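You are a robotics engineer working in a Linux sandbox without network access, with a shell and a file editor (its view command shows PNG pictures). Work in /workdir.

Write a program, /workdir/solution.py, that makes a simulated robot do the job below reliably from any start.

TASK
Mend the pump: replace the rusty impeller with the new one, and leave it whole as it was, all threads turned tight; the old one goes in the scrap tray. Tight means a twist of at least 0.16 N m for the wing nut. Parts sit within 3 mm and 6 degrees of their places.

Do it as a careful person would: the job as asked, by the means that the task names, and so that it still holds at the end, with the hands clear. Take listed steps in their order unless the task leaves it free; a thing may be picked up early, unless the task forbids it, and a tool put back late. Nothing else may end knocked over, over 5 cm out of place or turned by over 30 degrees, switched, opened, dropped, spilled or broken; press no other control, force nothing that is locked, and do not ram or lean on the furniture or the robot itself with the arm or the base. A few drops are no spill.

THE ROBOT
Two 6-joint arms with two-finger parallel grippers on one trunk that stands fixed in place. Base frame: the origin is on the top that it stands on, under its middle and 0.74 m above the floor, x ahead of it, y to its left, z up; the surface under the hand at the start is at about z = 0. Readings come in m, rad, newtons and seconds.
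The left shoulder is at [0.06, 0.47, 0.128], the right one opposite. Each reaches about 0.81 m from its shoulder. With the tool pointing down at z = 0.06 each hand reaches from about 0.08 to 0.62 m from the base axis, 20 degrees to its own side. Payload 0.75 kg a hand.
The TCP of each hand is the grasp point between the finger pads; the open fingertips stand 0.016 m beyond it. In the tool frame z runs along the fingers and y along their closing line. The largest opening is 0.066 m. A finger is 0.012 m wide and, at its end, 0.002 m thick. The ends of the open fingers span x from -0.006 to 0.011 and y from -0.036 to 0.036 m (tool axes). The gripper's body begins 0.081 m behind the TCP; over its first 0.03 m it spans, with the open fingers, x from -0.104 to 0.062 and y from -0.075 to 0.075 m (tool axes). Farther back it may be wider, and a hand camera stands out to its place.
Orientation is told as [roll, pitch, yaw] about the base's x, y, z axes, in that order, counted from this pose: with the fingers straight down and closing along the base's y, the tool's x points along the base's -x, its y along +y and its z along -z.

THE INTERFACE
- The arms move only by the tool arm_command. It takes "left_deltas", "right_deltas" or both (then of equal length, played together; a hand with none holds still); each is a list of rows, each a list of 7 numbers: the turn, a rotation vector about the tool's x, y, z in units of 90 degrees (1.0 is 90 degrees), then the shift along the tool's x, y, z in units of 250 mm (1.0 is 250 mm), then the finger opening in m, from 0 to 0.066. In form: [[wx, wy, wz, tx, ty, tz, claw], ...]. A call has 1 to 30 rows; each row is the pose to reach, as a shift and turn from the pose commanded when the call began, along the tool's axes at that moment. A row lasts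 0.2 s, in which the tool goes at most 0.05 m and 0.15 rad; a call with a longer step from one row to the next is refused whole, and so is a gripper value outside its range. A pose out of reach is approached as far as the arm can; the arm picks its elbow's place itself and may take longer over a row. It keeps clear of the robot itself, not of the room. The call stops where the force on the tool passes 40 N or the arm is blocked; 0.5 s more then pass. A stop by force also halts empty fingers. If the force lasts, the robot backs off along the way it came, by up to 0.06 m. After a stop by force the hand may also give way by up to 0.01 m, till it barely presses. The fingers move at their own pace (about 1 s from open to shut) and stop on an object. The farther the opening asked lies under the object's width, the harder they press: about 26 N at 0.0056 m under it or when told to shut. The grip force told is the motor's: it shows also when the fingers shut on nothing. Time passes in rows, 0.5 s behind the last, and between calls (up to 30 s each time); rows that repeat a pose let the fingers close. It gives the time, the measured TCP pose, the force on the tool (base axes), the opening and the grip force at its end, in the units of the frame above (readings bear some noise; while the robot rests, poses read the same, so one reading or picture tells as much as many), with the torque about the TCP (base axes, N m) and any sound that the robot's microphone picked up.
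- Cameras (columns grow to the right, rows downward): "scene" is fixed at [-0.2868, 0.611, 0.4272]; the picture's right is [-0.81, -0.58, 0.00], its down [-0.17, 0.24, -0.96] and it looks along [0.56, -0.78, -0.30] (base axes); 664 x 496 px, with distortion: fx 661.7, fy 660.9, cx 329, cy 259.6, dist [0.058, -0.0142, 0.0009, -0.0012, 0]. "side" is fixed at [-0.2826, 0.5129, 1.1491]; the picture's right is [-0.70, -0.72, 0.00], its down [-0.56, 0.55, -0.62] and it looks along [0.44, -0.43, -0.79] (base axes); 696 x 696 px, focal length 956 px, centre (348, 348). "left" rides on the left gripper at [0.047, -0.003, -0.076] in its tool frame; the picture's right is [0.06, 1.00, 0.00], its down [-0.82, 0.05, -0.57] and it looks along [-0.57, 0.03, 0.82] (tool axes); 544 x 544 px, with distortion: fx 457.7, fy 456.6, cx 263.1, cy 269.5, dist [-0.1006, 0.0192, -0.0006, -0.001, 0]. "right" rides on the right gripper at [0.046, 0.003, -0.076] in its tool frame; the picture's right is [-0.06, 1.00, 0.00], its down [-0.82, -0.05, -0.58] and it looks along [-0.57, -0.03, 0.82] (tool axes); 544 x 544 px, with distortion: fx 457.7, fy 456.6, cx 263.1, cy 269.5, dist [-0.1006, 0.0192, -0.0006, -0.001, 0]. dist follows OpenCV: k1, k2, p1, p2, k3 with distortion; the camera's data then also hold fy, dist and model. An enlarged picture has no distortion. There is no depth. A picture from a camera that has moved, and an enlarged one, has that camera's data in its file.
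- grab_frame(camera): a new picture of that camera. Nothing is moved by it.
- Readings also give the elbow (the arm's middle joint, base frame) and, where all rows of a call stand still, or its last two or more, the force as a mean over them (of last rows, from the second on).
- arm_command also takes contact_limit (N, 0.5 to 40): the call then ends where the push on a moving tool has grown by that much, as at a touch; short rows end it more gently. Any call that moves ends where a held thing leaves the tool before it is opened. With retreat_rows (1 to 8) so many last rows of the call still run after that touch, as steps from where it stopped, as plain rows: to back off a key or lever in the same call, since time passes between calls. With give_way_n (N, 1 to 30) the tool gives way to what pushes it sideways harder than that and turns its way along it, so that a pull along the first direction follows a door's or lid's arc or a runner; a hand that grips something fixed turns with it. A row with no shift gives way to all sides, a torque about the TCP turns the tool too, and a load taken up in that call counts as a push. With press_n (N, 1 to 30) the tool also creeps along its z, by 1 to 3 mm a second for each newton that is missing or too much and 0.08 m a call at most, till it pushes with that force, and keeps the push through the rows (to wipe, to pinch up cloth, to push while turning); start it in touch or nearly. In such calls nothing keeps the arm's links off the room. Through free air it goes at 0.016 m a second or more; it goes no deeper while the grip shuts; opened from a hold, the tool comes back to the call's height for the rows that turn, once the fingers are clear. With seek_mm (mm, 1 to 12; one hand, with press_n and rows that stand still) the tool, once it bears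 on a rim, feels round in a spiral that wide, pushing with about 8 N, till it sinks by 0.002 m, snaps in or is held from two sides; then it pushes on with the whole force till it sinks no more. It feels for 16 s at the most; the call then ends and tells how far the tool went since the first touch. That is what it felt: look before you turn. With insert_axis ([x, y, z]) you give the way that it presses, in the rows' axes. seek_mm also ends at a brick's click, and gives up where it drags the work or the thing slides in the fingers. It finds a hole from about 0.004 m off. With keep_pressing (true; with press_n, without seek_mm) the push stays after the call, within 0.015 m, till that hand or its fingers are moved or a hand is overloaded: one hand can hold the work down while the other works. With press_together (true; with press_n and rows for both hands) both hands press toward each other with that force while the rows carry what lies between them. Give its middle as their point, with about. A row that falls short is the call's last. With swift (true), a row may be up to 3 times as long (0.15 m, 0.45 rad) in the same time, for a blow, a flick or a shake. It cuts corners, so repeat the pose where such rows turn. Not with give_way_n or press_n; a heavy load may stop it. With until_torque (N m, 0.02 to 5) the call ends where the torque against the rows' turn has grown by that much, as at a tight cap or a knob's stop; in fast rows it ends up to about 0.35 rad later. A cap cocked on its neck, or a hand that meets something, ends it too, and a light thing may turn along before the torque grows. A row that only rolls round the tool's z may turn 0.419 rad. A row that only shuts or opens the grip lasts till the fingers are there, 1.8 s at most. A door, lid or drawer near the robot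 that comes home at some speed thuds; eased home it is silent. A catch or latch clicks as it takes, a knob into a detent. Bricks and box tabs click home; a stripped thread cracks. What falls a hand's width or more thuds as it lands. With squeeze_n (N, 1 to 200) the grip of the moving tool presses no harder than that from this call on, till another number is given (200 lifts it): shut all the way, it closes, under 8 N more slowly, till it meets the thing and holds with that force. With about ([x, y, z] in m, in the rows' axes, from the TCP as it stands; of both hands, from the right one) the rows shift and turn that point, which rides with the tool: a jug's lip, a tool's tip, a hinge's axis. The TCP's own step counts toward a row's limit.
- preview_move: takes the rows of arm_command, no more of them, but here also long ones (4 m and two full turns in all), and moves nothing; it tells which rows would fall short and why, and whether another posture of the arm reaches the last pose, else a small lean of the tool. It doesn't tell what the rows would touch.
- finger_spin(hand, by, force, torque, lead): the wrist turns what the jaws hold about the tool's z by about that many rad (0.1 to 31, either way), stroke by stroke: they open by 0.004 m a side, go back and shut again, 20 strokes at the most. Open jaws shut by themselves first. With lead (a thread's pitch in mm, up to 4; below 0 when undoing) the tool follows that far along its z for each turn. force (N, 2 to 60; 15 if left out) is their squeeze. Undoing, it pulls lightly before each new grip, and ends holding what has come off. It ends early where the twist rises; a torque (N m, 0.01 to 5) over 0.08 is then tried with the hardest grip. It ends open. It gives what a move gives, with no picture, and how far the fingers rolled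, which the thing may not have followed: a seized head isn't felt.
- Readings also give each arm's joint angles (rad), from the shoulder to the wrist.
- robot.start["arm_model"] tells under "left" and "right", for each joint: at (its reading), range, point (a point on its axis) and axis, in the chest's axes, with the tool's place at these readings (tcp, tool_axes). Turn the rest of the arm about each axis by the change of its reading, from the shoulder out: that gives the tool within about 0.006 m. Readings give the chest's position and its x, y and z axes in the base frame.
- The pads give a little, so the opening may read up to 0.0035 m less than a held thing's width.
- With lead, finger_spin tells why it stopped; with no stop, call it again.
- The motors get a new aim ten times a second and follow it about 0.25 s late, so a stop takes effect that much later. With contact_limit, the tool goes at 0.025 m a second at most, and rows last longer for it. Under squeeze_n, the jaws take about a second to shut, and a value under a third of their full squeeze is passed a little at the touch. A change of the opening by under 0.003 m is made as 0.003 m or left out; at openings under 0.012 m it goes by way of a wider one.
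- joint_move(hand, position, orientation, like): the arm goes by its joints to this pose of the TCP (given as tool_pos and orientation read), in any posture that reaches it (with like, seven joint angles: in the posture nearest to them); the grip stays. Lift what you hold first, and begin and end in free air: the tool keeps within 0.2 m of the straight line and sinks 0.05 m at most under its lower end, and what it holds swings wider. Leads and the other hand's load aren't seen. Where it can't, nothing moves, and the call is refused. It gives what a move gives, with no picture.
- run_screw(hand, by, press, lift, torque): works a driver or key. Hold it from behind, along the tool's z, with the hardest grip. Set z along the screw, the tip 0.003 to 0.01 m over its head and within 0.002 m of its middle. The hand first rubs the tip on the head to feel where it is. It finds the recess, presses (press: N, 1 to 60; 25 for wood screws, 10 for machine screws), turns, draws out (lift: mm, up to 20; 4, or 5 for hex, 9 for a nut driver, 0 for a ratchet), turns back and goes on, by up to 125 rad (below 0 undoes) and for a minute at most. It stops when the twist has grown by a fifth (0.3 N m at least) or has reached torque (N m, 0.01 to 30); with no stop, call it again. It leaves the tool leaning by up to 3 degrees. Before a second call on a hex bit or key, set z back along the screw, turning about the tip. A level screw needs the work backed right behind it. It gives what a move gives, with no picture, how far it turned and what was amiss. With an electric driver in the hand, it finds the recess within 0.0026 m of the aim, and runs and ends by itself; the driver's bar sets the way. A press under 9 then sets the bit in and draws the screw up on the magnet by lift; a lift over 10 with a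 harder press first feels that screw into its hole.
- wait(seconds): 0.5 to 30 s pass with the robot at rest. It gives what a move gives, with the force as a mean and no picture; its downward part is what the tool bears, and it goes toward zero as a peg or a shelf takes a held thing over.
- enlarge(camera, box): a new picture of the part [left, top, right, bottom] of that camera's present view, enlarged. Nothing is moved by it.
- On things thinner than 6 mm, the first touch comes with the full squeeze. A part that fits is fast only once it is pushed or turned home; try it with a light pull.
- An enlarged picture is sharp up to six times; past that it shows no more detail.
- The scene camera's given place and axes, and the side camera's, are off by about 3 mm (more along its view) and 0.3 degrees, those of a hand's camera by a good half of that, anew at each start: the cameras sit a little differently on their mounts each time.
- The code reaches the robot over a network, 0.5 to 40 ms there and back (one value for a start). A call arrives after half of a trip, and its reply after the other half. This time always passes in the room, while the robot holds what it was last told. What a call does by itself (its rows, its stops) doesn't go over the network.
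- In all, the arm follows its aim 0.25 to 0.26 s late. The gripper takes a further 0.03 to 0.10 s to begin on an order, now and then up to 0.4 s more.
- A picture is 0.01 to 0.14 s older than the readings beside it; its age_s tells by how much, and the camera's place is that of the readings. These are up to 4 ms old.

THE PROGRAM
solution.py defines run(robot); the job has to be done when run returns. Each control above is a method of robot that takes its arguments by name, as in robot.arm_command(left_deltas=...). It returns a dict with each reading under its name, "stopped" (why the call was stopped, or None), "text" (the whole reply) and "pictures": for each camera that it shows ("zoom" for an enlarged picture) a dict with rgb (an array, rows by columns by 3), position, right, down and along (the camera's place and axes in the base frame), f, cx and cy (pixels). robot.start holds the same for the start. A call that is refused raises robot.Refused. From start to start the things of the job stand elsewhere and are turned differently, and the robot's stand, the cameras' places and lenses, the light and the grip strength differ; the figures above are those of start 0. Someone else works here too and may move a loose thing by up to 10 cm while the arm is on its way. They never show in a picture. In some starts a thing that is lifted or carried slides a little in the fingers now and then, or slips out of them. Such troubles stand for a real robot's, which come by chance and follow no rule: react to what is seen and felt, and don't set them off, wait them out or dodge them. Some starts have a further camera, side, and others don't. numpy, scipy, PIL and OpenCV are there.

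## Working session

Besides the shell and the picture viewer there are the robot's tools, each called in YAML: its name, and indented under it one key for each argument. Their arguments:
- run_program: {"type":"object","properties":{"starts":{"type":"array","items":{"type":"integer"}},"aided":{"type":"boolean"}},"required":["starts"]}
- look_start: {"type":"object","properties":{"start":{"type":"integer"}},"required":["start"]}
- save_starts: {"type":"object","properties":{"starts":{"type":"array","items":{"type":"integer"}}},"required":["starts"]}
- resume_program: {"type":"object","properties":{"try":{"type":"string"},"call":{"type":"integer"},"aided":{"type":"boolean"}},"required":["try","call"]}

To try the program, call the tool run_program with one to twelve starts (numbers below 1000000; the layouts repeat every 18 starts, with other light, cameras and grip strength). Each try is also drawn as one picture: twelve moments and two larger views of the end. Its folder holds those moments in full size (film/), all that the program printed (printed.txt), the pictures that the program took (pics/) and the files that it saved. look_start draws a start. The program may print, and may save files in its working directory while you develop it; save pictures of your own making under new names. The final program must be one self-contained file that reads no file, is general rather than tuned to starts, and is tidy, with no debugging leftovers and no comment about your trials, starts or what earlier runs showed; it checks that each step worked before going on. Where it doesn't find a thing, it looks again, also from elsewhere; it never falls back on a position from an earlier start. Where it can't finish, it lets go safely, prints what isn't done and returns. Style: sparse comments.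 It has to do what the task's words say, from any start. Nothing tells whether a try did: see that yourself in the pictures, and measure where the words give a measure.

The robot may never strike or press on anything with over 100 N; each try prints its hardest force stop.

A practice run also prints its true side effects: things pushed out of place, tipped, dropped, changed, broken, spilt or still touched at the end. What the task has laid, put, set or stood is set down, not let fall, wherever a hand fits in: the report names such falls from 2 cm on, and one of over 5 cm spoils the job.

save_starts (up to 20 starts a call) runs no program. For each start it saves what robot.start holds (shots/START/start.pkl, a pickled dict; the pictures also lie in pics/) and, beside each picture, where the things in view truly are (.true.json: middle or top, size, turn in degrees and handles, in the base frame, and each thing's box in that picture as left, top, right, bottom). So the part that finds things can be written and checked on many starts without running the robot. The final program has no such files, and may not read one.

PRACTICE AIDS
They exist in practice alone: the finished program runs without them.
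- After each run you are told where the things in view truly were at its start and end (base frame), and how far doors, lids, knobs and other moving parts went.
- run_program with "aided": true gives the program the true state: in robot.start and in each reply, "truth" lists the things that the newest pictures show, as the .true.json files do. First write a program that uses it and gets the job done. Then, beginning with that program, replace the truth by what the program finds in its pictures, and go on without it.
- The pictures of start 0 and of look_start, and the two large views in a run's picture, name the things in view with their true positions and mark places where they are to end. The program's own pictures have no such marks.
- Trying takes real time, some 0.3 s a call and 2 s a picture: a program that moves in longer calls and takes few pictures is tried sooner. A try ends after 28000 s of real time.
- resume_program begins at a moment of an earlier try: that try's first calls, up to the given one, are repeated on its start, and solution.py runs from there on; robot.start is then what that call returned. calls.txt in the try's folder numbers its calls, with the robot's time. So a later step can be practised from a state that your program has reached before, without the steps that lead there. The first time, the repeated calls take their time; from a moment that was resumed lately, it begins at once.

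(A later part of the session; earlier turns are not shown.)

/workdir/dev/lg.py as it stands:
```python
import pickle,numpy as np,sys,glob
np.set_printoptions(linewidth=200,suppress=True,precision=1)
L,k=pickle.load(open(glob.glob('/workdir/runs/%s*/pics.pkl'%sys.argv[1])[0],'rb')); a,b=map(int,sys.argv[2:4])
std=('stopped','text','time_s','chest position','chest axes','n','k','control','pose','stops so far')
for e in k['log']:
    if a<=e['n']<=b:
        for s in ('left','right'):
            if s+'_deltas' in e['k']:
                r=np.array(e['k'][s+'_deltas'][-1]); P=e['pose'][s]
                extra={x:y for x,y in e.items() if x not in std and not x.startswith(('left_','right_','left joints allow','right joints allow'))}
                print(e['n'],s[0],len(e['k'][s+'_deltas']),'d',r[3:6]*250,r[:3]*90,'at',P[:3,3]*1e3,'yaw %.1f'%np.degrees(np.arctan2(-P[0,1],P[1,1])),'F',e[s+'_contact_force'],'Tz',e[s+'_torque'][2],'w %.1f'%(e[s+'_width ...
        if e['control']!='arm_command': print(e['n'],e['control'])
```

View /workdir/start0/pics/000_side.png

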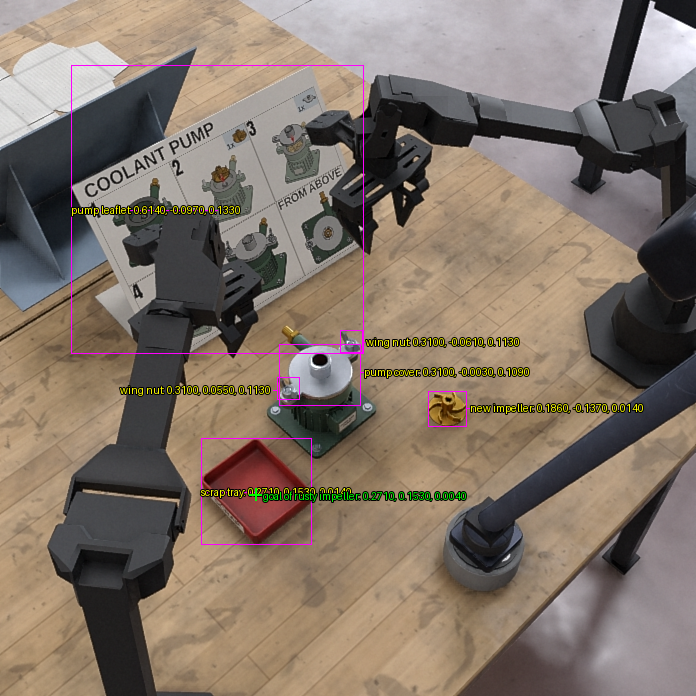

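View /workdir/start0/pics/000_scene.png

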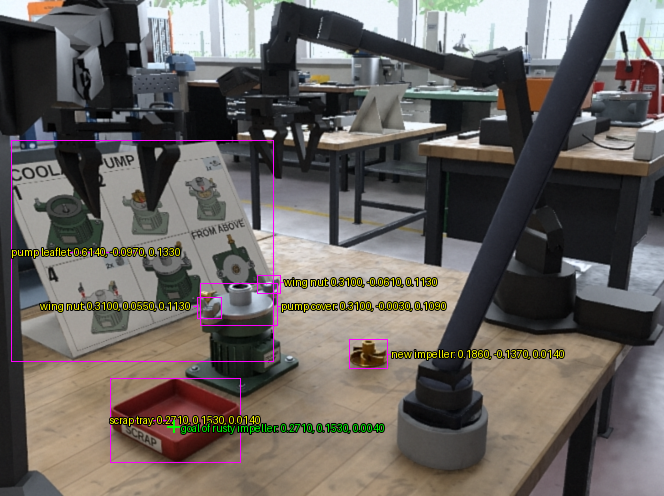

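```bash
cd /workdir; cat runs/034_start4/notes.txt | cut -c1-190
```

```text
[8] calibrate left score 0.44 share 0.50 [-19.6 -16.    1.4  -2.    3.2  -2.4]
[10] calibrate left score 0.45 share 1.00 [ 0.4  0.1  0.4 -0.5  0.7 -0. ]
[12] calibrate left score 0.49 share 0.60 [ 1.9 -0.6  0.6  0.3 -0.  -0.2]
[14] calibrate left score 0.44 share 0.61 [ 0.1  0.3 -0.2  0.1 -0.3  0.1]
[16] calibrate left score 0.43 share 0.95 [ 0.7 -0.   0.6 -0.1  0.1  0.2]
[23] calibrate right score 0.44 share 0.85 [ -5.1 -18.9  -1.8  -1.7   0.6   0.8]
[25] calibrate right score 0.45 share 1.00 [ 0.3 -0.5 -0.   0.2  0.3  0.1]
[27] calibrate right score 0.49 share 0.65 [-0.  -0.1 -0.6 -0.3  0.   0. ]
[29] calibrate right score 0.44 share 0.67 [ 0.5  0.1  0.1 -0.2 -0.2 -0.1]
[31] calibrate right score 0.42 share 0.93 [ 0.7 -0.5  0.3  0.  -0.1 -0.1]
[33] inspect new impeller score 0.07 share 1.00 [-2.3  2.6  0.   0.   0.  23.2] | true [-3.3 -3.4  0.   0.   0.   7.2] tilt 0
[33] inspect new impeller score 0.44 share 1.00 [ 5.8 17.6 -0.2  0.  -0.  16.3] | true [ 4.8 11.6 -0.2  0.  -0.   0.3] tilt 0
[36] inspect scrap tray score 0.06 share 0.84 [ 9.7  8.8  0.  -0.   0.  75.8] | true [-14.3  -2.2   0.   -0.    0.   77.8] tilt 0
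[36] inspect scrap tray score 0.44 share 0.86 [29.6 22.7  0.7  0.  -0.1 -2.4] | true [ 5.6 11.7  0.7  0.  -0.1 -0.4] tilt 0
[38] inspect scrap tray score 0.53 share 0.91 [ 0.3 -0.3  0.2 -0.  -0.  -2.3] | true [ 6.  11.4  0.9 -0.  -0.  -0.3] tilt 0
[38] offset [ 5100. 11300.    -0.] -0.0856
[38] ==== s0, t=69
[40] seat left wing nut score 0.41 share 1.00 [-0.2 -0.2  0.5  0.1 -0.1  0.1] | true [-0.1 -0.2  0.6  0.1 -0.1  0. ] tilt 0
[46] shut left wing nut 0.0155
[50] shut left wing nut 0.0155
[58] shut left wing nut 0.0155
[63] shut left wing nut 0.0154
[69] shut left wing nut 0.0155
[76] shut left wing nut 0.0154
[84] shut left wing nut 0.0154
[91] shut left wing nut 0.0154
[96] shut left wing nut 0.0154
[104] shut left wing nut 0.0155
[106] pull 0.0002
[114] shut left wing nut 0.0154
[116] pull 0.0002
[124] shut left wing nut 0.0155
[126] pull 0.0002
[133] shut left wing nut 0.0157
[135] pull 0.0003
[143] shut left wing nut 0.0157
[145] pull 0.0100
[145] strokes 13
[147] grip left wing nut score 0.40 share 0.98 [-1.3  0.1  1.5 -0.   0.4 -8.7] | true [-0.5  0.1  1.6 -0.7 -2.9  0.1] tilt 2
[149] grip left wing nut score 0.42 share 0.98 [ 0.1  0.1 -0.3 -0.1 -0.  -0.1] | true [-0.2 -1.8  0.9  0.2 -0.3  0.1] tilt 0
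[151] set down left wing nut [ 0.3 -1.1  0.6  0.1 -0.1 -0.1]
[154] ==== s1, t=217
[157] seat right wing nut score 0.39 share 1.00 [-0.1 -0.   0.6  0.1 -0.   0.2] | true [-0.2 -0.   0.7  0.1 -0.   0.2] tilt 0
[164] shut right wing nut 0.0155
[168] shut right wing nut 0.0155
[173] shut right wing nut 0.0155
[180] shut right wing nut 0.0155
[188] shut right wing nut 0.0155
[196] shut right wing nut 0.0155
[201] shut right wing nut 0.0155
[209] shut right wing nut 0.0155
[214] shut right wing nut 0.0155
[219] shut right wing nut 0.0155
[221] pull 0.0001
[226] shut right wing nut 0.0155
[228] pull 0.0000
[235] shut right wing nut 0.0155
[237] pull 0.0000
[242] shut right wing nut 0.0155
[244] pull -0.0000
[252] shut right wing nut 0.0155
[254] pull 0.0075
[254] strokes 13
[256] grip right wing nut score 0.42 share 0.99 [ 0.3 -0.1  0.7 -0.1 -0.9 -1.3] | true [ 1.1 -0.4  0.8  0.3 -1.7  0.2] tilt 1
[258] grip right wing nut score 0.43 share 0.99 [-0.4 -0.1 -0.6 -0.  -0.3 -1.1] | true [-1.6 -0.5  1.9  0.1 -0.5  0.1] tilt 1
[260] set down right wing nut [1.2 1.3 1.9 0.2 0.  0.1]
[263] ==== s2, t=368
[275] shut cover 0.0291
[277] grip cover score 0.43 share 0.68 [ 0.2  0.1 -0.   0.2 -0.5  0.1] | true [ 0.4 -0.2 -0.2 -0.6 -0.2  0.1] tilt 1
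[279] grip cover score 0.41 share 0.70 [ 0.2  0.  -2.1 -0.4  1.2  2. ] | true [-1.5 -0.2  0.4 -0.5  1.2 -0.2] tilt 1
[281] set down cover [ 1.3  0.8  0.9 -0.1 -0.1  0.4]
[284] ==== s3, t=394
[287] seat rusty impeller score 0.30 share 0.94 [ 0.2  0.  -0.2  0.1 -0.   0.4] | true [ 0.2  0.  -0.2  0.1 -0.   0.3] tilt 0
[297] impeller at 0.0004
[298] shut rusty impeller 0.0172
[315] rocked 0.0059 [ 0.   1.3  3.9 -2.   1.4 -0. ] 6.8577 8.7093
[322] impeller at 0.0051
[323] shut rusty impeller 0.0172
[340] rocked 0.0060 [ 0.5  1.2  8.3 -2.1  1.3 -0. ] 6.3302 8.1710
[347] impeller at 0.0101
[348] shut rusty impeller 0.0172
[357] rocked 0.0072 [ 1.2  1.7 14.4 -2.3  1.4 -0. ] 4.2694 8.6399
[366] impeller at 0.0129
[367] shut rusty impeller 0.0172
[372] rocked 0.0154 [ 6.2 10.1 25.6  0.6 -0.3 -0. ] 3.6548 8.8776
[375] grip rusty impeller score 0.29 share 0.75 [ 0.2  0.1  0.9  0.6 -0.7  0.1] | true [ 0.1  0.2  0.4  0.4 -0.7  0. ] tilt 1
[377] grip rusty impeller score 0.30 share 0.75 [-0.   0.  -0.1  0.2  0.  -0. ] | true [-0.4  0.4  0.3  0.3  0.  -0.5] tilt 1
[379] set down rusty impeller [ 0.6  0.8  0.3  0.1 -0.2 -0. ]
[386] inspect rusty impeller score 0.34 share 1.00 [ -0.6  -0.1  -0.6   0.    0.  -29.3] | true [-0.   0.5 -0.6 -0.   0.  -0.3] tilt 0
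[394] shut rusty impeller 0.0169
[396] grip rusty impeller score 0.27 share 0.76 [-0.2  0.3 -0.2 -0.3  0.8 -0.3] | true [-0.2  1.  -0.4 -0.   0.7 -0.5] tilt 0
[398] inspect scrap tray score 0.52 share 0.51 [-0.1 -0.2  0.   0.  -0.  -2.2] | true [ 0.7 -0.1  0.9  0.  -0.  -0.2] tilt 0
[400] grip rusty impeller score 0.27 share 0.77 [-0.1 -0.   0.1  0.7 -0.   1.9] | true [ 0.8 -0.8  0.5  0.4  0.1  1.3] tilt 1
[402] set down rusty impeller [ 0.6  0.1  1.   0.3 -0.1  0. ]
[405] ==== s4, t=526
[409] inspect new impeller score 0.44 share 1.00 [-0.3  0.  -0.1  0.  -0.  16.3] | true [-0.6  0.4 -0.3  0.  -0.1  0.3] tilt 0
[416] shut new impeller 0.0174
[418] grip new impeller score 0.41 share 0.77 [-0.3  0.2  0.7  0.8  0.2  0.1] | true [-1.2  1.2  0.1  0.8 -0.1  0.4] tilt 0
[420] grip new impeller score 0.39 share 0.76 [-0.1 -0.3 -0.9 -1.1 -0.5  3. ] | true [ 0.1 -0.3  1.2 -1.  -0.  -0.2] tilt 1
[420] pump pump score 0.46 share 0.38 [ 0.1 -0.2  0.   0.1 -0.  -0. ]
[429] grip new impeller score 0.39 share 0.77 [ 0.   0.1 -0.1  0.4  0.2 -0. ] | true [ 0.4 -0.4  0.   0.4  0.1 -0.1] tilt 1
[429] pump pump score 0.45 share 0.39 [ 0.2 -0.1  0.1  0.1 -0.   0. ]
[442] push 0.0199 8.0000 0.8000 0
[443] push 0.0164 8.0000 0.4000 0
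[444] push 0.0157 8.0000 3.8000 0
[445] push 0.0147 8.0000 4.0000 0
[446] push 0.0146 8.0000 4.8000 0
[447] push 0.0123 11.0000 5.4000 0
[448] push 0.0122 11.0000 6.4000 0
[449] push 0.0086 14.0000 7.8000 0
[450] push 0.0063 14.0000 8.9000 0
[451] push 0.0041 14.0000 8.9000 0
[452] push 0.0019 14.0000 9.2000 0
[453] push -0.0002 14.0000 13.7000 0
[454] push -0.0002 14.0000 15.3000 0
[455] push -0.0002 17.0000 17.4000 0
[456] push -0.0005 20.0000 18.8000 0
[457] push -0.0028 23.0000 17.7000 0
[458] push -0.0028 23.0000 23.8000 0
[459] push -0.0028 26.0000 24.3000 0
[460] push -0.0028 29.0000 29.8000 0
[466] impeller at 0.0004
[467] ==== s5, t=587
[470] inspect cover score 0.44 share 1.00 [-0.1  0.4  0.5  0.  -0.   0.5] | true [-1.  -0.2  0.5  0.  -0.  -0.5] tilt 0
[484] shut cover 0.0293
[486] grip cover score 0.39 share 0.67 [-0.5 -0.1  0.6  0.1 -0.3 -0.1] | true [-1.1 -0.2  0.2 -0.  -0.2 -0.7] tilt 0
[488] grip cover score 0.42 share 0.67 [-0.   0.   0.   0.  -0.1  0.1] | true [ 0.2 -0.6  0.2  0.2 -0.2  0.3] tilt 0
[488] pump pump score 0.47 share 0.10 [ 0.3 -0.1  0.   0.  -0.1 -0.1]
[503] cover -0.0001 [ 0.4  0.  -0.1 -0.2  0.1 -0.1]
[506] ==== s6, t=628
[510] inspect left wing nut score 0.02 share 1.00 [10.3 10.3  0.1 -0.   0.  23.1] | true [-34.5 -20.    0.2  -0.   -0.   11.1] tilt 0
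[510] inspect left wing nut score 0.17 share 0.91 [100.7 -13.   -0.1   0.    0.  -16.2] | true [ 56.  -43.2   0.    0.    0.  -28.2] tilt 0
[512] inspect left wing nut score 0.13 share 0.87 [-9.7 -2.1 -0.1 -0.  -0.  41.6] | true [ 59.2 -43.4   0.    0.   -0.   29.6] tilt 0
[512] inspect left wing nut score 0.17 share 0.86 [ 78.3   1.3   0.2  -0.    0.  -31.9] | true [147.2 -39.9   0.3   0.    0.  -43.8] tilt 0
[514] inspect left wing nut score 0.14 share 0.88 [ 10.9  -1.5  -0.    0.    0.  -43.2] | true [145.8 -42.7   0.1   0.   -0.  -55.2] tilt 0
[514] inspect left wing nut score 0.12 share 0.91 [ 12.3   0.1  -0.2   0.   -0.  -59.1] | true [147.2 -41.2  -0.1  -0.   -0.  -71.1] tilt 0
[520] inspect left wing nut score 0.13 share 0.93 [-9.8 -7.6 -0.1  0.  -0.  68.6] | true [ 53.1 -54.8   0.    0.    0.   56.6] tilt 0
[520] inspect left wing nut score 0.30 share 0.06 [  6.9 -94.4  -0.   -0.    0.  -52.2] | true [-61.2 107.4   0.1  -0.    0.  -66.2] tilt 0
[524] inspect left wing nut score 0.14 share 0.87 [-10.2   0.4  -0.1  -0.   -0.  -42.8] | true [-72.3 106.1   0.   -0.   -0.  -56.8] tilt 0
[524] inspect left wing nut score 0.37 share 0.09 [ 1.5 97.9 -0.1  0.   0.  50.6] | true [ 70.4 -45.3   0.   -0.    0.   38.6] tilt 0
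[527] inspect left wing nut score 0.13 share 0.87 [-9.7 -2.  -0.   0.  -0.  41.8] | true [ 59.2 -43.2   0.1   0.    0.   29.8] tilt 0
[527] inspect left wing nut score 0.15 share 0.81 [ 74.4 -14.5   0.    0.   -0.  -81.1] | true [143.3 -55.8   0.1  -0.   -0.   87. ] tilt 0
[530] inspect left wing nut score 0.15 share 0.87 [ -4.1   0.3  -0.1  -0.   -0.  -45.1] | true [-72.2 106.    0.    0.   -0.  -59.1] tilt 0
[530] inspect left wing nut score 0.45 share 0.06 [ 8.3 99.5 -0.   0.   0.  65.7] | true [ 71.2 -43.8   0.1  -0.    0.   53.7] tilt 0
[533] inspect left wing nut score 0.13 share 0.87 [-9.8 -2.2 -0.1  0.  -0.  40.6] | true [ 59.1 -43.4   0.    0.    0.   28.6] tilt 0
[533] inspect left wing nut score 0.16 share 0.86 [75.4 -2.6  0.2 -0.  -0.  59.1] | true [144.3 -43.9   0.3   0.    0.   47. ] tilt 0
[535] inspect left wing nut score 0.13 share 0.88 [ 10.6  -1.2  -0.    0.    0.  -42.8] | true [145.5 -42.5   0.1   0.   -0.  -54.8] tilt 0
[535] inspect left wing nut score 0.12 share 0.87 [ 11.8   0.6  -0.   -0.   -0.  -10.4] | true [146.7 -40.7   0.1  -0.    0.  -22.4] tilt 0
[537] inspect left wing nut score 0.13 share 0.88 [ 1.3 -1.4 -0.1  0.   0.  79.1] | true [148.2 -42.7   0.   -0.    0.   67.1] tilt 0
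[537] inspect left wing nut score 0.12 share 0.96 [-10.5   7.4   0.2   0.    0.  -31.4] | true [136.4 -33.8   0.3   0.   -0.  -43.4] tilt 0
[545] inspect left wing nut score 0.08 share 1.00 [ 9.4 -5.   0.  -0.   0.   4.2] | true [216.3  73.7   0.1   0.    0.   -7.8] tilt 0
[549] inspect left wing nut score 0.10 share 0.92 [ -6.2   9.9  -0.   -0.    0.  -72.1] | true [152.7 -61.3   0.1   0.    0.  -84. ] tilt 0
[549] inspect left wing nut score 0.11 share 0.91 [-11.6  37.9   0.    0.    0.   -3.2] | true [147.3 -33.3   0.1   0.   -0.  -15.2] tilt 0
[551] inspect left wing nut score 0.12 share 0.87 [ -1.    5.8  -0.1   0.   -0.  -34.4] | true [145.9 -41.4   0.   -0.   -0.  -46.4] tilt 0
[554] inspect left wing nut score 0.09 share 0.18 [ -1.3  -4.2   0.    0.   -0.  -46.5] | true [-39.4  47.6   0.1   0.   -0.  -60.5] tilt 0
[554] inspect left wing nut score 0.13 share 0.50 [-33.   55.1  -0.   -0.    0.   -1.6] | true [-71.1 106.9   0.1  -0.    0.  -15.6] tilt 0
[556] inspect left wing nut score 0.15 share 0.87 [ -4.1   0.   -0.1  -0.    0.  -44.8] | true [-72.2 105.8  -0.   -0.    0.  -58.8] tilt 0
[556] inspect left wing nut score 0.32 share 0.05 [ 6.  99.9 -0.   0.  -0.  54.2] | true [ 68.9 -43.3   0.1   0.    0.   42.2] tilt 0
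[559] inspect left wing nut score 0.13 share 0.87 [-9.7 -1.9 -0.1 -0.   0.  40.5] | true [ 59.2 -43.2   0.    0.   -0.   28.5] tilt 0
[559] inspect left wing nut score 0.15 share 0.88 [78.5  1.   0.1 -0.   0.  74.1] | true [147.4 -40.3   0.2  -0.   -0.   62.1] tilt 0
[564] inspect left wing nut score 0.12 share 0.93 [ 4.3  4.7 -0.1 -0.   0.  66.6] | true [ 20.2 116.4   0.   -0.    0.   52.6] tilt 0
[576] inspect left wing nut score 0.05 share 1.00 [-11.  -10.8   0.1  -0.   -0.  -69.4] | true [184.9 -37.1   0.2   0.   -0.  -83.4] tilt 0
[578] inspect left wing nut score 0.01 share 1.00 [ 2.6 -3.1  0.   0.   0.  70.5] | true [228.5 -71.4   0.1   0.    0.   56.5] tilt 0
[584] inspect left wing nut score 0.11 share 1.00 [ 8.7  1.8 -0.1 -0.   0.  -3.6] | true [323.5 212.6   0.    0.    0.  -15.6] tilt 0
[584] inspect left wing nut score 0.11 share 1.00 [ 8.7  1.8 -0.  -0.   0.  -3.6] | true [323.6 212.6   0.1   0.    0.  -15.6] tilt 0
[587] inspect left wing nut score 0.03 share 1.00 [-11.5   2.6   0.   -0.    0.  -65.2] | true [333.4 267.3   0.1   0.    0.  -77.1] tilt 0
[587] TROUBLE screw on the left wing nut the left wing nut was not found
[587] ==== trouble7_0, t=810
[589] inspect left wing nut score 0.02 share 1.00 [10.3 11.9  0.2 -0.  -0.  42.3] | true [-34.5 -18.4   0.3   0.   -0.   30.2] tilt 0
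[589] inspect left wing nut score 0.42 share 1.00 [44.3 29.6  0.   0.  -0.  11.8] | true [-0.4 -0.7  0.1 -0.  -0.  -0.2] tilt 0
[591] inspect left wing nut score 0.21 share 1.00 [ 0.7 -0.1 -0.1  0.  -0.  23.3] | true [ 0.3 -0.8 -0.   0.   0.  11.2] tilt 0
[591] inspect left wing nut score 0.41 share 1.00 [ 0.7 -0.2  0.1 -0.  -0.  11.7] | true [ 0.3 -0.9  0.2 -0.   0.  -0.3] tilt 0
[600] shut left wing nut 0.0155
[602] grip left wing nut score 0.40 share 0.97 [ 1.   0.  -0.1 -0.1 -0.3 -0.3] | true [ 1.4 -0.8  0.4 -0.6  0.3 -0.5] tilt 0
[605] grip left wing nut score 0.39 share 0.97 [-0.  -0.2  0.6 -0.3 -0.2  0.1] | true [-0.4 -0.7  1.8 -0.9  1.3 -0.4] tilt 1
[605] pump pump score 0.47 share 0.28 [ 0.   0.2 -0.3 -0.  -0.  -0. ]
[610] grip left wing nut score 0.39 share 0.97 [-0.  -0.1  0.1 -0.1 -0.2  0.1] | true [ 0.  -0.5  1.8 -0.2 -0.3 -0.1] tilt 1
[610] pump pump score 0.47 share 0.26 [ 0.3  0.3 -0.2  0.  -0.  -0. ]
[617] on stud 0.0084 [-0.1 -0.7  8.4  0.2 -0.9 -0.4]
[620] pull 0.0002
[627] shut left wing nut 0.0155
[635] shut left wing nut 0.0155
[642] shut left wing nut 0.0155
[650] shut left wing nut 0.0155
[658] shut left wing nut 0.0155
[664] shut left wing nut 0.0154
[670] shut left wing nut 0.0154
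[678] shut left wing nut 0.0155
[686] shut left wing nut 0.0157
[693] shut left wing nut 0.0157
[701] shut left wing nut 0.0157
[706] shut left wing nut 0.0157
[707] STOP stopped in row 6 (left hand): the torque grew by the amount asked; the commanded pose is now the measured one
[709] twist 0.3000 -10.0479
[710] twist 0.3600 -12.1660
[711] twist 0.4400 -14.1194
[717] seat left wing nut score 0.37 share 1.00 [ 0.6 -0.3 -1.7  0.3  0.1 23.7] | true [ 0.7 -0.3 -1.6  0.3  0.1  0.6] tilt 0
[717] ==== s7, t=987
[720] inspect right wing nut score 0.41 share 1.00 [ 0.3  0.2  0.4 -0.   0.  14. ] | true [-0.6 -0.7  0.5 -0.  -0.   0. ] tilt 0
[729] shut right wing nut 0.0155
[731] grip right wing nut score 0.44 share 0.99 [-0.9 -0.1  1.1 -0.5  0.5 -0.3] | true [-2.  -1.2  1.9 -0.4  0.5 -0.3] tilt 0
[733] grip right wing nut score 0.38 share 0.99 [-0.3  0.3 -0.1  0.6  0.5  0. ] | true [ 0.7 -0.9  1.6  1.1  0.3 -0.7] tilt 1
[733] pump pump score 0.39 share 0.50 [ 0.4 -0.   0.1 -0.1 -0.1 -0.1]
[737] grip right wing nut score 0.39 share 0.99 [ 0.  -0.  -0.  -0.1  0.   0. ] | true [ 0.2 -0.9  0.9 -0.1 -0.1 -0.7] tilt 0
[737] pump pump score 0.39 share 0.48 [ 0.3 -0.1  0.5 -0.1 -0.2 -0. ]
[743] on stud 0.0081 [-0.2  0.1  8.1 -0.3  0.4 -0.1]
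[746] pull 0.0002
[754] shut right wing nut 0.0155
[762] shut right wing nut 0.0155
[768] shut right wing nut 0.0155
[776] shut right wing nut 0.0155
[783] shut right wing nut 0.0155
[788] shut right wing nut 0.0155
[796] shut right wing nut 0.0155
[801] shut right wing nut 0.0154
[808] shut right wing nut 0.0155
[816] shut right wing nut 0.0154
[822] shut right wing nut 0.0154
[830] shut right wing nut 0.0160
[831] STOP stopped in row 3 (right hand): the torque grew by the amount asked; the commanded pose is now the measured one
[833] twist 0.2600 110.1177
[834] twist 0.3700 108.5701
[835] twist 0.4600 106.2793
[841] seat right wing nut score 0.43 share 1.00 [ -0.1   0.2  -0.1   0.2  -0.4 141.6] | true [-0.2  0.2  0.   0.4  0.  -0.5] tilt 0
[841] ==== s8, t=1151
[843] ==== s9, t=1155
```

```bash
cd /workdir; for i in 0 1 2 3 4 5 6 7; do echo "--- $i"; cat runs/034_start$i/printed.txt | cut -c1-260; done
```

```text
--- 0
[379] STOP stopped in row 2 (left hand): the held thing left the tool; the commanded pose is now the measured one
[380] TROUBLE scrap the rusty impeller the rusty impeller slipped out of the fingers
[]
[621] STOP stopped in row 6 (left hand): the torque grew by the amount asked; the commanded pose is now the measured one
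[784] STOP stopped in row 3 (right hand): the torque grew by the amount asked; the commanded pose is now the measured one
--- 1
[622] STOP stopped in row 6 (left hand): the torque grew by the amount asked; the commanded pose is now the measured one
[750] STOP stopped in row 3 (right hand): the torque grew by the amount asked; the commanded pose is now the measured one
--- 2
[429] TROUBLE scrap the rusty impeller the fingers missed the rusty impeller
[724] STOP stopped in row 6 (left hand): the torque grew by the amount asked; the commanded pose is now the measured one
[848] STOP stopped in row 3 (right hand): the torque grew by the amount asked; the commanded pose is now the measured one
--- 3
[524] STOP stopped in row 6 (left hand): the torque grew by the amount asked; the commanded pose is now the measured one
[651] STOP stopped in row 3 (right hand): the torque grew by the amount asked; the commanded pose is now the measured one
--- 4
[587] TROUBLE screw on the left wing nut the left wing nut was not found
[707] STOP stopped in row 6 (left hand): the torque grew by the amount asked; the commanded pose is now the measured one
[831] STOP stopped in row 3 (right hand): the torque grew by the amount asked; the commanded pose is now the measured one
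--- 5
[347] STOP stopped in row 2 (left hand): the held thing left the tool; the commanded pose is now the measured one
[348] TROUBLE scrap the rusty impeller the rusty impeller slipped out of the fingers
[]
[646] STOP stopped in row 7 (left hand): the torque grew by the amount asked; the commanded pose is now the measured one
[783] STOP stopped in row 3 (right hand): the torque grew by the amount asked; the commanded pose is now the measured one
--- 6
[601] STOP stopped in row 6 (left hand): the torque grew by the amount asked; the commanded pose is now the measured one
[662] TROUBLE screw on the right wing nut the right wing nut does not catch
[790] STOP stopped in row 3 (right hand): the torque grew by the amount asked; the commanded pose is now the measured one
--- 7
[425] STOP stopped in row 2 (left hand): the held thing left the tool; the commanded pose is now the measured one
[426] TROUBLE fit the new impeller the new impeller slipped out of the fingers
[]
[649] STOP stopped in row 5 (left hand): the torque grew by the amount asked; the commanded pose is now the measured one
[774] STOP stopped in row 3 (right hand): the torque grew by the amount asked; the commanded pose is now the measured one
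```

```bash
cd /workdir; for i in 0 1 2 3 5 6 7; do echo "--- $i"; sed -n '/==== s3/,/==== s4/p' runs/034_start$i/notes.txt | grep -v "shut\|inspect\|set down" | cut -c1-130 | head -32; done; ls -l --time-style=full-iso runs/034_start*/notes.txt runs/033_start9/notes.txt | cut -c30-
```

```text
--- 0
[290] ==== s3, t=389
[294] seat rusty impeller score 0.26 share 0.97 [ 0.3 -0.1 -0.1  0.2  0.1  0.4] | true [ 0.3 -0.1 -0.1  0.2  0.1  0.1] tilt 0
[306] impeller at 0.0010
[321] rocked 0.0055 [ 1.8 -0.3  4.1  2.6  1.5  0. ] 6.3963 5.6845
[328] impeller at 0.0035
[346] rocked 0.0057 [ 1.4  1.5  6.6 -2.3 -1.3  0. ] 7.5708 6.4648
[355] impeller at 0.0067
[373] rocked 0.0056 [ 2.   2.   9.6 -2.4 -1.3  0.3] 7.8244 7.0301
[379] STOP stopped in row 2 (left hand): the held thing left the tool; the commanded pose is now the measured one
[380] TROUBLE scrap the rusty impeller the rusty impeller slipped out of the fingers
[380] ==== trouble4_0, t=481
[]
[384] seat rusty impeller score 0.27 share 1.00 [ 0.  -0.  10.  -0.6 -0.3  3.4] | true [ 0.  -0.   1.  -0.6 -0.3  0.1] tilt 2
[391] impeller at 0.0104
[408] rocked 0.0244 [ 4.3 -7.3 32.4 -0.7 -0.3  0.1] 6.2999 7.4046
[411] grip rusty impeller score 0.24 share 0.79 [ 0.3  0.1 -0.8  0.2  0.7  2.7] | true [ 0.4  0.2  0.9 -0.   0.9 -0.4] tilt 0
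[415] grip rusty impeller score 0.23 share 0.79 [ 0.2  0.   0.  -0.3 -0.5  0.5] | true [-0.8 -0.6  0.6 -0.4 -0.5 -0.4] tilt 1
[420] ==== s4, t=524
--- 1
[272] ==== s3, t=380
[275] seat rusty impeller score 0.29 share 0.97 [0.3 0.1 0.7 0.1 0.  0.8] | true [0.3 0.1 0.7 0.1 0.  0.6] tilt 0
[287] impeller at 0.0009
[304] rocked 0.0056 [ 0.2 -1.   3.9  2.3 -1.  -0. ] 7.2716 9.1464
[314] impeller at 0.0040
[334] rocked 0.0062 [ 1.6  1.   7.6 -1.9  1.  -0.1] 7.6600 10.0510
[342] impeller at 0.0082
[362] rocked 0.0063 [ 1.9  0.6 11.8 -1.9  0.9 -0.2] 7.2497 10.5129
[370] impeller at 0.0125
[380] rocked 0.0055 [ 2.5  0.7 15.2 -2.1  1.1 -0.3] 4.8002 9.4262
[383] grip rusty impeller score 0.26 share 0.78 [ 0.1 -0.4  0.  -0.4  0.5 -2.2] | true [ 0.5 -0.4  0.9 -0.4  0.9  0.6] tilt 1
[385] grip rusty impeller score 0.29 share 0.78 [-0.   0.  -0.1  0.1 -0.1  0.1] | true [ 0.3  2.3  1.7  0.4 -0.1 -0.1] tilt 1
[405] grip rusty impeller score 0.29 share 0.75 [-0.3 -0.1  0.1  0.5  0.3  0.6] | true [-0.5 -1.   0.4  1.   0.4  0.9] tilt 1
[409] grip rusty impeller score 0.27 share 0.75 [-0.   0.   0.2 -0.1 -0.2  0.2] | true [-0.9  0.1  1.  -0.1 -0.3  1.1] tilt 1
[414] ==== s4, t=530
--- 2
[297] ==== s3, t=397
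[300] seat rusty impeller score 0.29 share 0.95 [ 0.3  0.   0.  -0.1 -0.1  0.3] | true [ 0.3  0.   0.  -0.1 -0.1  0.2] tilt 0
[313] impeller at -0.0001
[331] rocked 0.0055 [-0.1  1.2  2.9 -2.4  1.1  0.4] 7.9136 8.3883
[339] impeller at 0.0021
[359] rocked 0.0060 [-0.1  1.8  5.7 -2.3  1.2  0.5] 8.4400 8.4463
[366] impeller at 0.0057
[385] rocked 0.0058 [-0.8 -1.2  8.9  2.6 -1.3  0.3] 7.5842 9.3152
[394] impeller at 0.0080
[414] rocked 0.0069 [-0.3  2.  13.3 -2.2  1.   0.3] 7.2580 9.4231
[426] impeller at 0.0105
[429] TROUBLE scrap the rusty impeller the fingers missed the rusty impeller
[429] ==== trouble4_0, t=521
[432] seat rusty impeller score 0.22 share 0.99 [-0.4  0.2 12.4  0.1 -0.2 -1.1] | true [ 0.6  1.2  1.4  0.1 -0.2 -2.2] tilt 6
[440] impeller at 0.0095
[456] rocked 0.0184 [ 4.3 11.2 26.6  0.6 -0.3  0.3] 5.7886 9.4122
[459] grip rusty impeller score 0.28 share 0.76 [ 0.1 -0.1  0.5  0.5  0.8  0.6] | true [-0.3 -0.4  0.3  0.2  0.5  0.3] tilt 1
[461] grip rusty impeller score 0.29 share 0.76 [-0.  -0.   0.1 -0.5 -0.3  1.3] | true [ 0.8 -0.6 -0.9 -0.4 -0.3  1.2] tilt 1
[480] grip rusty impeller score 0.25 share 0.77 [-0.8 -0.8  1.8 -0.3  0.6  1.1] | true [-0.6 -1.5  0.2 -0.3  0.6  1.8] tilt 0
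[484] grip rusty impeller score 0.27 share 0.76 [ 0.1 -0.   0.1 -0.4 -0.4 -0.7] | true [-0.7 -0.5  0.2 -0.5 -0.2  1.2] tilt 1
[489] ==== s4, t=593
--- 3
[280] ==== s3, t=380
[284] seat rusty impeller score 0.29 share 0.94 [ 0.2 -0.2 -1.1  0.2  0.   0. ] | true [ 0.2 -0.2 -1.1  0.2  0.   0.1] tilt 0
[295] impeller at 0.0003
[305] rocked 0.0056 [ 1.6  1.8  3.6 -2.4 -1.2  0.1] 3.8767 7.7737
[309] grip rusty impeller score 0.27 share 0.79 [ 0.1 -0.2  1.1 -0.1 -0.1  1. ] | true [-0.4 -0.5  0.7 -0.5  0.2  1.1] tilt 1
[313] grip rusty impeller score 0.27 share 0.79 [-0.  -0.   0.2 -0.1 -0.6  0.2] | true [-0.5  0.1 -0.2 -0.3 -0.7  1.5] tilt 1
[318] ==== s4, t=424
--- 5
[268] ==== s3, t=374
[272] seat rusty impeller score 0.33 share 0.96 [ 0.3  0.  -0.2  0.3  0.   0.5] | true [ 0.3  0.  -0.2  0.3  0.   0.7] tilt 0
[279] impeller at 0.0002
[293] rocked 0.0058 [-0.3  1.1  3.5 -2.7 -1.7 -0.2] 5.7242 5.7898
[310] impeller at 0.0025
[326] rocked 0.0058 [-2.5 -0.1  5.9 -2.3 -1.4 -0.4] 6.5529 5.8807
[338] impeller at 0.0052
[347] STOP stopped in row 2 (left hand): the held thing left the tool; the commanded pose is now the measured one
[348] TROUBLE scrap the rusty impeller the rusty impeller slipped out of the fingers
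[348] ==== trouble4_0, t=456
[]
[352] seat rusty impeller score 0.30 share 1.00 [-0.1 -0.1  4.2  0.   0.1  0.6] | true [-0.1 -0.1 -1.8  0.   0.1  0.9] tilt 3
[361] impeller at 0.0059
[378] rocked 0.0056 [-0.6 -1.5  8.7  2.3  0.9 -0.3] 7.3998 7.1854
[383] impeller at 0.0099
[397] rocked 0.0055 [-2.6  0.1 12.9 -2.4 -1.4 -0.4] 5.9458 6.7090
[400] grip rusty impeller score 0.30 share 0.76 [-0.4 -0.4 -0.3 -0.7  0.9  3.2] | true [-0.1 -0.3  0.6 -0.8  0.3  0.4] tilt 1
[404] grip rusty impeller score 0.30 share 0.77 [-0.   0.   0.  -0.1 -0.5  0.1] | true [-0.9  0.8  1.4 -0.1 -0.5  0.4] tilt 1
[409] ==== s4, t=519
--- 6
[290] ==== s3, t=391
[293] seat rusty impeller score 0.30 share 0.95 [ 0.3 -0.3 -0.2  0.3  0.1  0.2] | true [ 0.3 -0.3 -0.2  0.3  0.1  0.3] tilt 0
[304] impeller at 0.0009
[319] rocked 0.0056 [ 0.3 -1.5  4.1  2.1  1.  -0.2] 4.4440 8.7596
[329] impeller at 0.0025
[340] rocked 0.0056 [ 0.2 -1.4  4.5  2.1  1.1 -0.2] 3.8549 9.5151
[345] impeller at 0.0061
[358] rocked 0.0064 [ 0.1 -1.6  9.6  1.9  0.9 -0.2] 3.5560 9.8259
[363] impeller at 0.0113
[370] rocked 0.0167 [  4.6 -10.   25.1  -0.8  -0.3  -0.1] 3.2337 9.5524
[373] grip rusty impeller score 0.27 share 0.77 [-0.5 -0.3  0.6 -0.7  0.7  0.2] | true [-0.6 -0.6  0.5 -0.7  0.7  0.3] tilt 1
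[377] grip rusty impeller score 0.28 share 0.78 [-0.1  0.   0.2  0.2  0.2  0.2] | true [-1.3 -0.8  1.3 -0.   0.2  0.2] tilt 1
[382] ==== s4, t=481
--- 7
[292] ==== s3, t=388
[295] seat rusty impeller score 0.26 share 0.93 [ 0.2  0.3 -0.1  0.1  0.2  0.3] | true [ 0.2  0.3 -0.1  0.1  0.2  0.1] tilt 0
[304] impeller at 0.0006
[323] rocked 0.0056 [ 0.4 -0.8  3.7  2.1  1.1 -0.2] 8.0230 9.1855
[330] impeller at 0.0043
[352] rocked 0.0055 [ 0.1  1.   7.1 -2.2 -1.1  0.1] 9.4287 8.4099
[359] impeller at 0.0098
[377] rocked 0.0057 [-0.1  1.5 12.9 -2.6 -1.3  0.1] 7.7328 9.0260
[380] grip rusty impeller score 0.25 share 0.78 [ 0.1 -0.2  0.1 -1.1  0.4  1.6] | true [ 0.5 -0.4  0.8 -1.1  0.3  1.5] tilt 1
[384] grip rusty impeller score 0.24 share 0.79 [ 0.1  0.1  0.   0.3 -0.9 -0.4] | true [ 0.   0.7  0.8  0.3 -0.8  1.1] tilt 1
[389] ==== s4, t=484
6 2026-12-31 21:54:29.223166678 +0000 runs/033_start9/notes.txt
5 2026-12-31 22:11:19.786631454 +0000 runs/034_start0/notes.txt
5 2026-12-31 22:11:19.252391385 +0000 runs/034_start1/notes.txt
1 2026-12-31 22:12:23.941206650 +0000 runs/034_start2/notes.txt
2 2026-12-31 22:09:33.700788947 +0000 runs/034_start3/notes.txt
4 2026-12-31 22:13:26.310387646 +0000 runs/034_start4/notes.txt
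4 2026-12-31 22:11:19.037844128 +0000 runs/034_start5/notes.txt
7 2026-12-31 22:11:32.462206128 +0000 runs/034_start6/notes.txt
4 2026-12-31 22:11:00.578900598 +0000 runs/034_start7/notes.txt
```

```bash
cd /workdir; python3 dev/lg.py 034_start4 690 716 | cut -c1-170; python3 dev/lg.py 034_start4 44 60 | cut -c1-170
```

```text
690 l 8 d [0. 0. 0.] [  -0.    -0.  -179.6] at [315.5  15.3 119.7] yaw 44.3 F [1.6, -1.5, 0.4] Tz -0.04 w 47.7 
691 l 1 d [-2.3  0.8 -6.1] [ 0.7  0.3 -0.6] at [315.4  15.2 121.6] yaw 45.2 F [4.1, -8.7, 0.7] Tz -0.06 w 47.7 
692 l 1 d [2.1 1.8 0.5] [-0.2 -0.2  1. ] at [314.9  16.1 121.2] yaw 45.0 F [4.7, -8.0, 0.2] Tz 0.06 w 47.7 
693 l 1 d [0. 0. 0.] [0. 0. 0.] at [315.5  16.4 121.8] yaw 44.9 F [0.9, 0.3, -1.2] Tz 0.12 w 15.7 
694 l 16 d [0. 0. 0.] [  0.   -0.  179.9] at [315.1  15.9 121.3] yaw -134.7 F [4.6, -7.8, 0.4] Tz 0.08 w 15.7 
695 l 2 d [-0.3  2.5  3.3] [-0.1 -0.1 -0.6] at [315.   15.9 121. ] yaw -134.9 F [-1.0, 1.9, -0.1] Tz -0.02 w 15.7 
696 l 1 d [0. 0. 0.] [0. 0. 0.] at [315.1  16.3 121.2] yaw -134.6 F [-0.9, 1.1, -2.3] Tz 0.0 w 47.7 
697 l 8 d [0. 0. 0.] [   0.    -0.  -179.6] at [315.2  16.2 121.9] yaw 44.3 F [-1.4, 1.1, -1.1] Tz -0.03 w 47.7 
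698 l 1 d [-0.4 -0.8  4.2] [-0.6 -0.3 -0.5] at [315.1  16.5 122. ] yaw 44.9 F [-2.0, 3.1, -0.7] Tz -0.04 w 47.7 
699 l 1 d [-0.1 -0.2  1. ] [-0.2  0.   0.4] at [315.1  16.1 121.9] yaw 45.0 F [-3.7, 5.8, -0.6] Tz -0.01 w 47.7 
700 l 1 d [-0.9  2.7  4.7] [-0.9 -0.2 -0.2] at [315.   16.7 121.6] yaw 45.0 F [0.1, 1.7, 0.9] Tz -0.07 w 47.7 
701 l 1 d [0. 0. 0.] [0. 0. 0.] at [315.1  15.8 119.8] yaw 45.0 F [-0.3, 1.7, 1.0] Tz -0.03 w 15.7 
702 l 16 d [0. 0. 0.] [  0.  -0. 180.] at [315.4  16.2 119.1] yaw -134.3 F [-2.0, 3.0, 1.1] Tz 0.09 w 15.7 
703 l 2 d [-0.7  1.6 -7.6] [-1.  -0.1 -0.6] at [315.3  16.1 119.2] yaw -134.4 F [-1.4, 3.4, -3.8] Tz 0.03 w 15.7 
704 l 1 d [0. 0. 0.] [0. 0. 0.] at [315.5  16.1 119.3] yaw -134.4 F [-1.4, 1.0, -0.9] Tz -0.04 w 47.7 
705 l 8 d [0. 0. 0.] [  -0.     0.  -179.4] at [315.8  16.  120. ] yaw 44.6 F [1.0, -0.6, -0.6] Tz -0.03 w 47.7 
706 l 1 d [0. 0. 0.] [0. 0. 0.] at [315.6  16.2 120.1] yaw 45.1 F [-0.4, 1.2, -1.0] Tz -0.02 w 15.7 
707 l 16 d [0. 0. 0.] [   0.    -0.  -179.9] at [316.3  15.6 119.8] yaw -8.4 F [1.1, -0.5, 0.8] Tz -0.19 w 15.7 {'stopped in row 6 (left hand)': 'the torque grew by the a
708 joint_move
709 l 3 d [0. 0. 0.] [0.  0.  2.3] at [316.4  15.6 119.9] yaw -10.0 F [-3.4, 5.1, -1.5] Tz 0.3 w 15.8 
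710 l 3 d [0. 0. 0.] [-0.   0.   2.3] at [316.5  15.5 119.9] yaw -12.2 F [-2.3, 2.2, -0.2] Tz 0.36 w 16.0 
711 l 3 d [0. 0. 0.] [-0.   0.   2.3] at [316.5  15.4 119.9] yaw -14.1 F [-3.3, 4.1, 0.4] Tz 0.44 w 16.0 
712 l 2 d [-0.2 -0.1 -0.1] [ 0.  -0.1 -1.2] at [316.5  15.4 119.9] yaw -14.1 F [-1.6, 2.6, -0.9] Tz 0.1 w 16.0 
713 l 1 d [0. 0. 0.] [0. 0. 0.] at [316.4  15.6 120. ] yaw -14.2 F [-0.8, 2.9, -2.1] Tz 0.0 w 47.9 
714 l 4 d [  1.1  -2.5 -36.4] [-0.3  0.4  0.7] at [316.3  16.8 162.1] yaw -14.1 F [-4.8, 8.6, -3.0] Tz 0.01 w 47.9 
715 l 1 d [0. 0. 0.] [0. 0. 0.] at [316.3  16.7 162.3] yaw -14.1 F [-4.1, 7.1, -1.5] Tz 0.0 w 65.9 
716 l 4 d [ 24.6   0.4 -10.5] [ 0.7 -0.   2.9] at [295.3  21.6 167.2] yaw -17.3 F [3.4, -6.4, 2.2] Tz -0.01 w 65.9 
44 l 4 d [-1.1  1.8 30.8] [-0.1  0.2 -0.4] at [315.8  16.1 117.6] yaw 0.2 F [1.6, -4.4, 1.4] Tz 0.04 w 48.0 
45 l 1 d [  4.5  -5.1 -15.7] [ 1.5 -0.9  0.7] at [315.   16.  119.6] yaw 0.1 F [0.9, -0.3, -1.6] Tz 0.0 w 48.0 
46 l 1 d [0. 0. 0.] [0. 0. 0.] at [314.5  16.2 121.1] yaw 0.1 F [-2.8, 5.1, -5.0] Tz 0.04 w 15.5 
47 l 2 d [-1.8  2.8  6.8] [-0.7  0.4 -0.4] at [314.5  16.2 121.1] yaw 0.1 F [-1.3, 1.2, -0.4] Tz 0.02 w 15.5 
48 l 1 d [0. 0. 0.] [0. 0. 0.] at [314.5  16.3 121.2] yaw 0.1 F [-0.6, 2.0, -1.7] Tz 0.0 w 47.6 
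49 l 8 d [0. 0. 0.] [  -0.    -0.  -179.9] at [315.2  15.9 120.3] yaw -179.3 F [2.4, -3.0, -0.3] Tz 0.06 w 47.6 
50 l 1 d [0. 0. 0.] [0. 0. 0.] at [315.4  16.1 120.3] yaw -179.8 F [1.9, -3.3, -0.9] Tz 0.08 w 15.5 
51 l 8 d [0. 0. 0.] [   0.   -0. -180.] at [315.3  16.2 120.8] yaw -0.6 F [-0.6, 0.3, -0.3] Tz -0.09 w 15.5 
52 l 2 d [-0.8  0.   0.2] [ 0.1 -0.3  0.6] at [315.3  16.1 120.8] yaw -0.3 F [0.5, -0.5, -0.2] Tz 0.0 w 15.5 
53 l 1 d [0. 0. 0.] [0. 0. 0.] at [315.4  16.3 121. ] yaw -0.5 F [-0.3, -0.5, -1.1] Tz -0.03 w 47.6 
54 l 8 d [0. 0. 0.] [  0.    0.  179.4] at [316.1  15.8 122.1] yaw -179.5 F [-1.8, 2.9, -1.7] Tz 0.04 w 47.6 
55 l 1 d [-0.5 -0.4  5.7] [ 0.7 -0.7  0.3] at [315.9  15.9 122. ] yaw -179.9 F [-0.8, 1.1, 0.7] Tz 0.04 w 47.6 
56 l 1 d [ 1.1 -0.1 -0.4] [ 0.1  0.2 -0.4] at [315.4  16.5 122.1] yaw -180.0 F [-3.1, 6.1, -1.1] Tz -0.03 w 47.6 
57 l 1 d [-0.2 -0.4  3.6] [ 0.2 -0.1  0.1] at [315.5  15.5 122. ] yaw -180.0 F [0.3, -1.5, 2.0] Tz 0.01 w 47.6 
58 l 1 d [0. 0. 0.] [0. 0. 0.] at [315.4  16.2 120. ] yaw -180.0 F [0.0, 0.6, 3.6] Tz 0.04 w 15.5 
59 l 8 d [0. 0. 0.] [   0.    0. -180.] at [315.5  16.2 120.6] yaw -0.7 F [0.8, -2.0, 6.5] Tz -0.07 w 15.5 
60 l 2 d [ 0.3 -0.8 -8.6] [ 0.7 -0.6  0.8] at [315.3  16.2 120.8] yaw -0.5 F [-1.3, 0.9, -2.9] Tz 0.06 w 15.5 
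```

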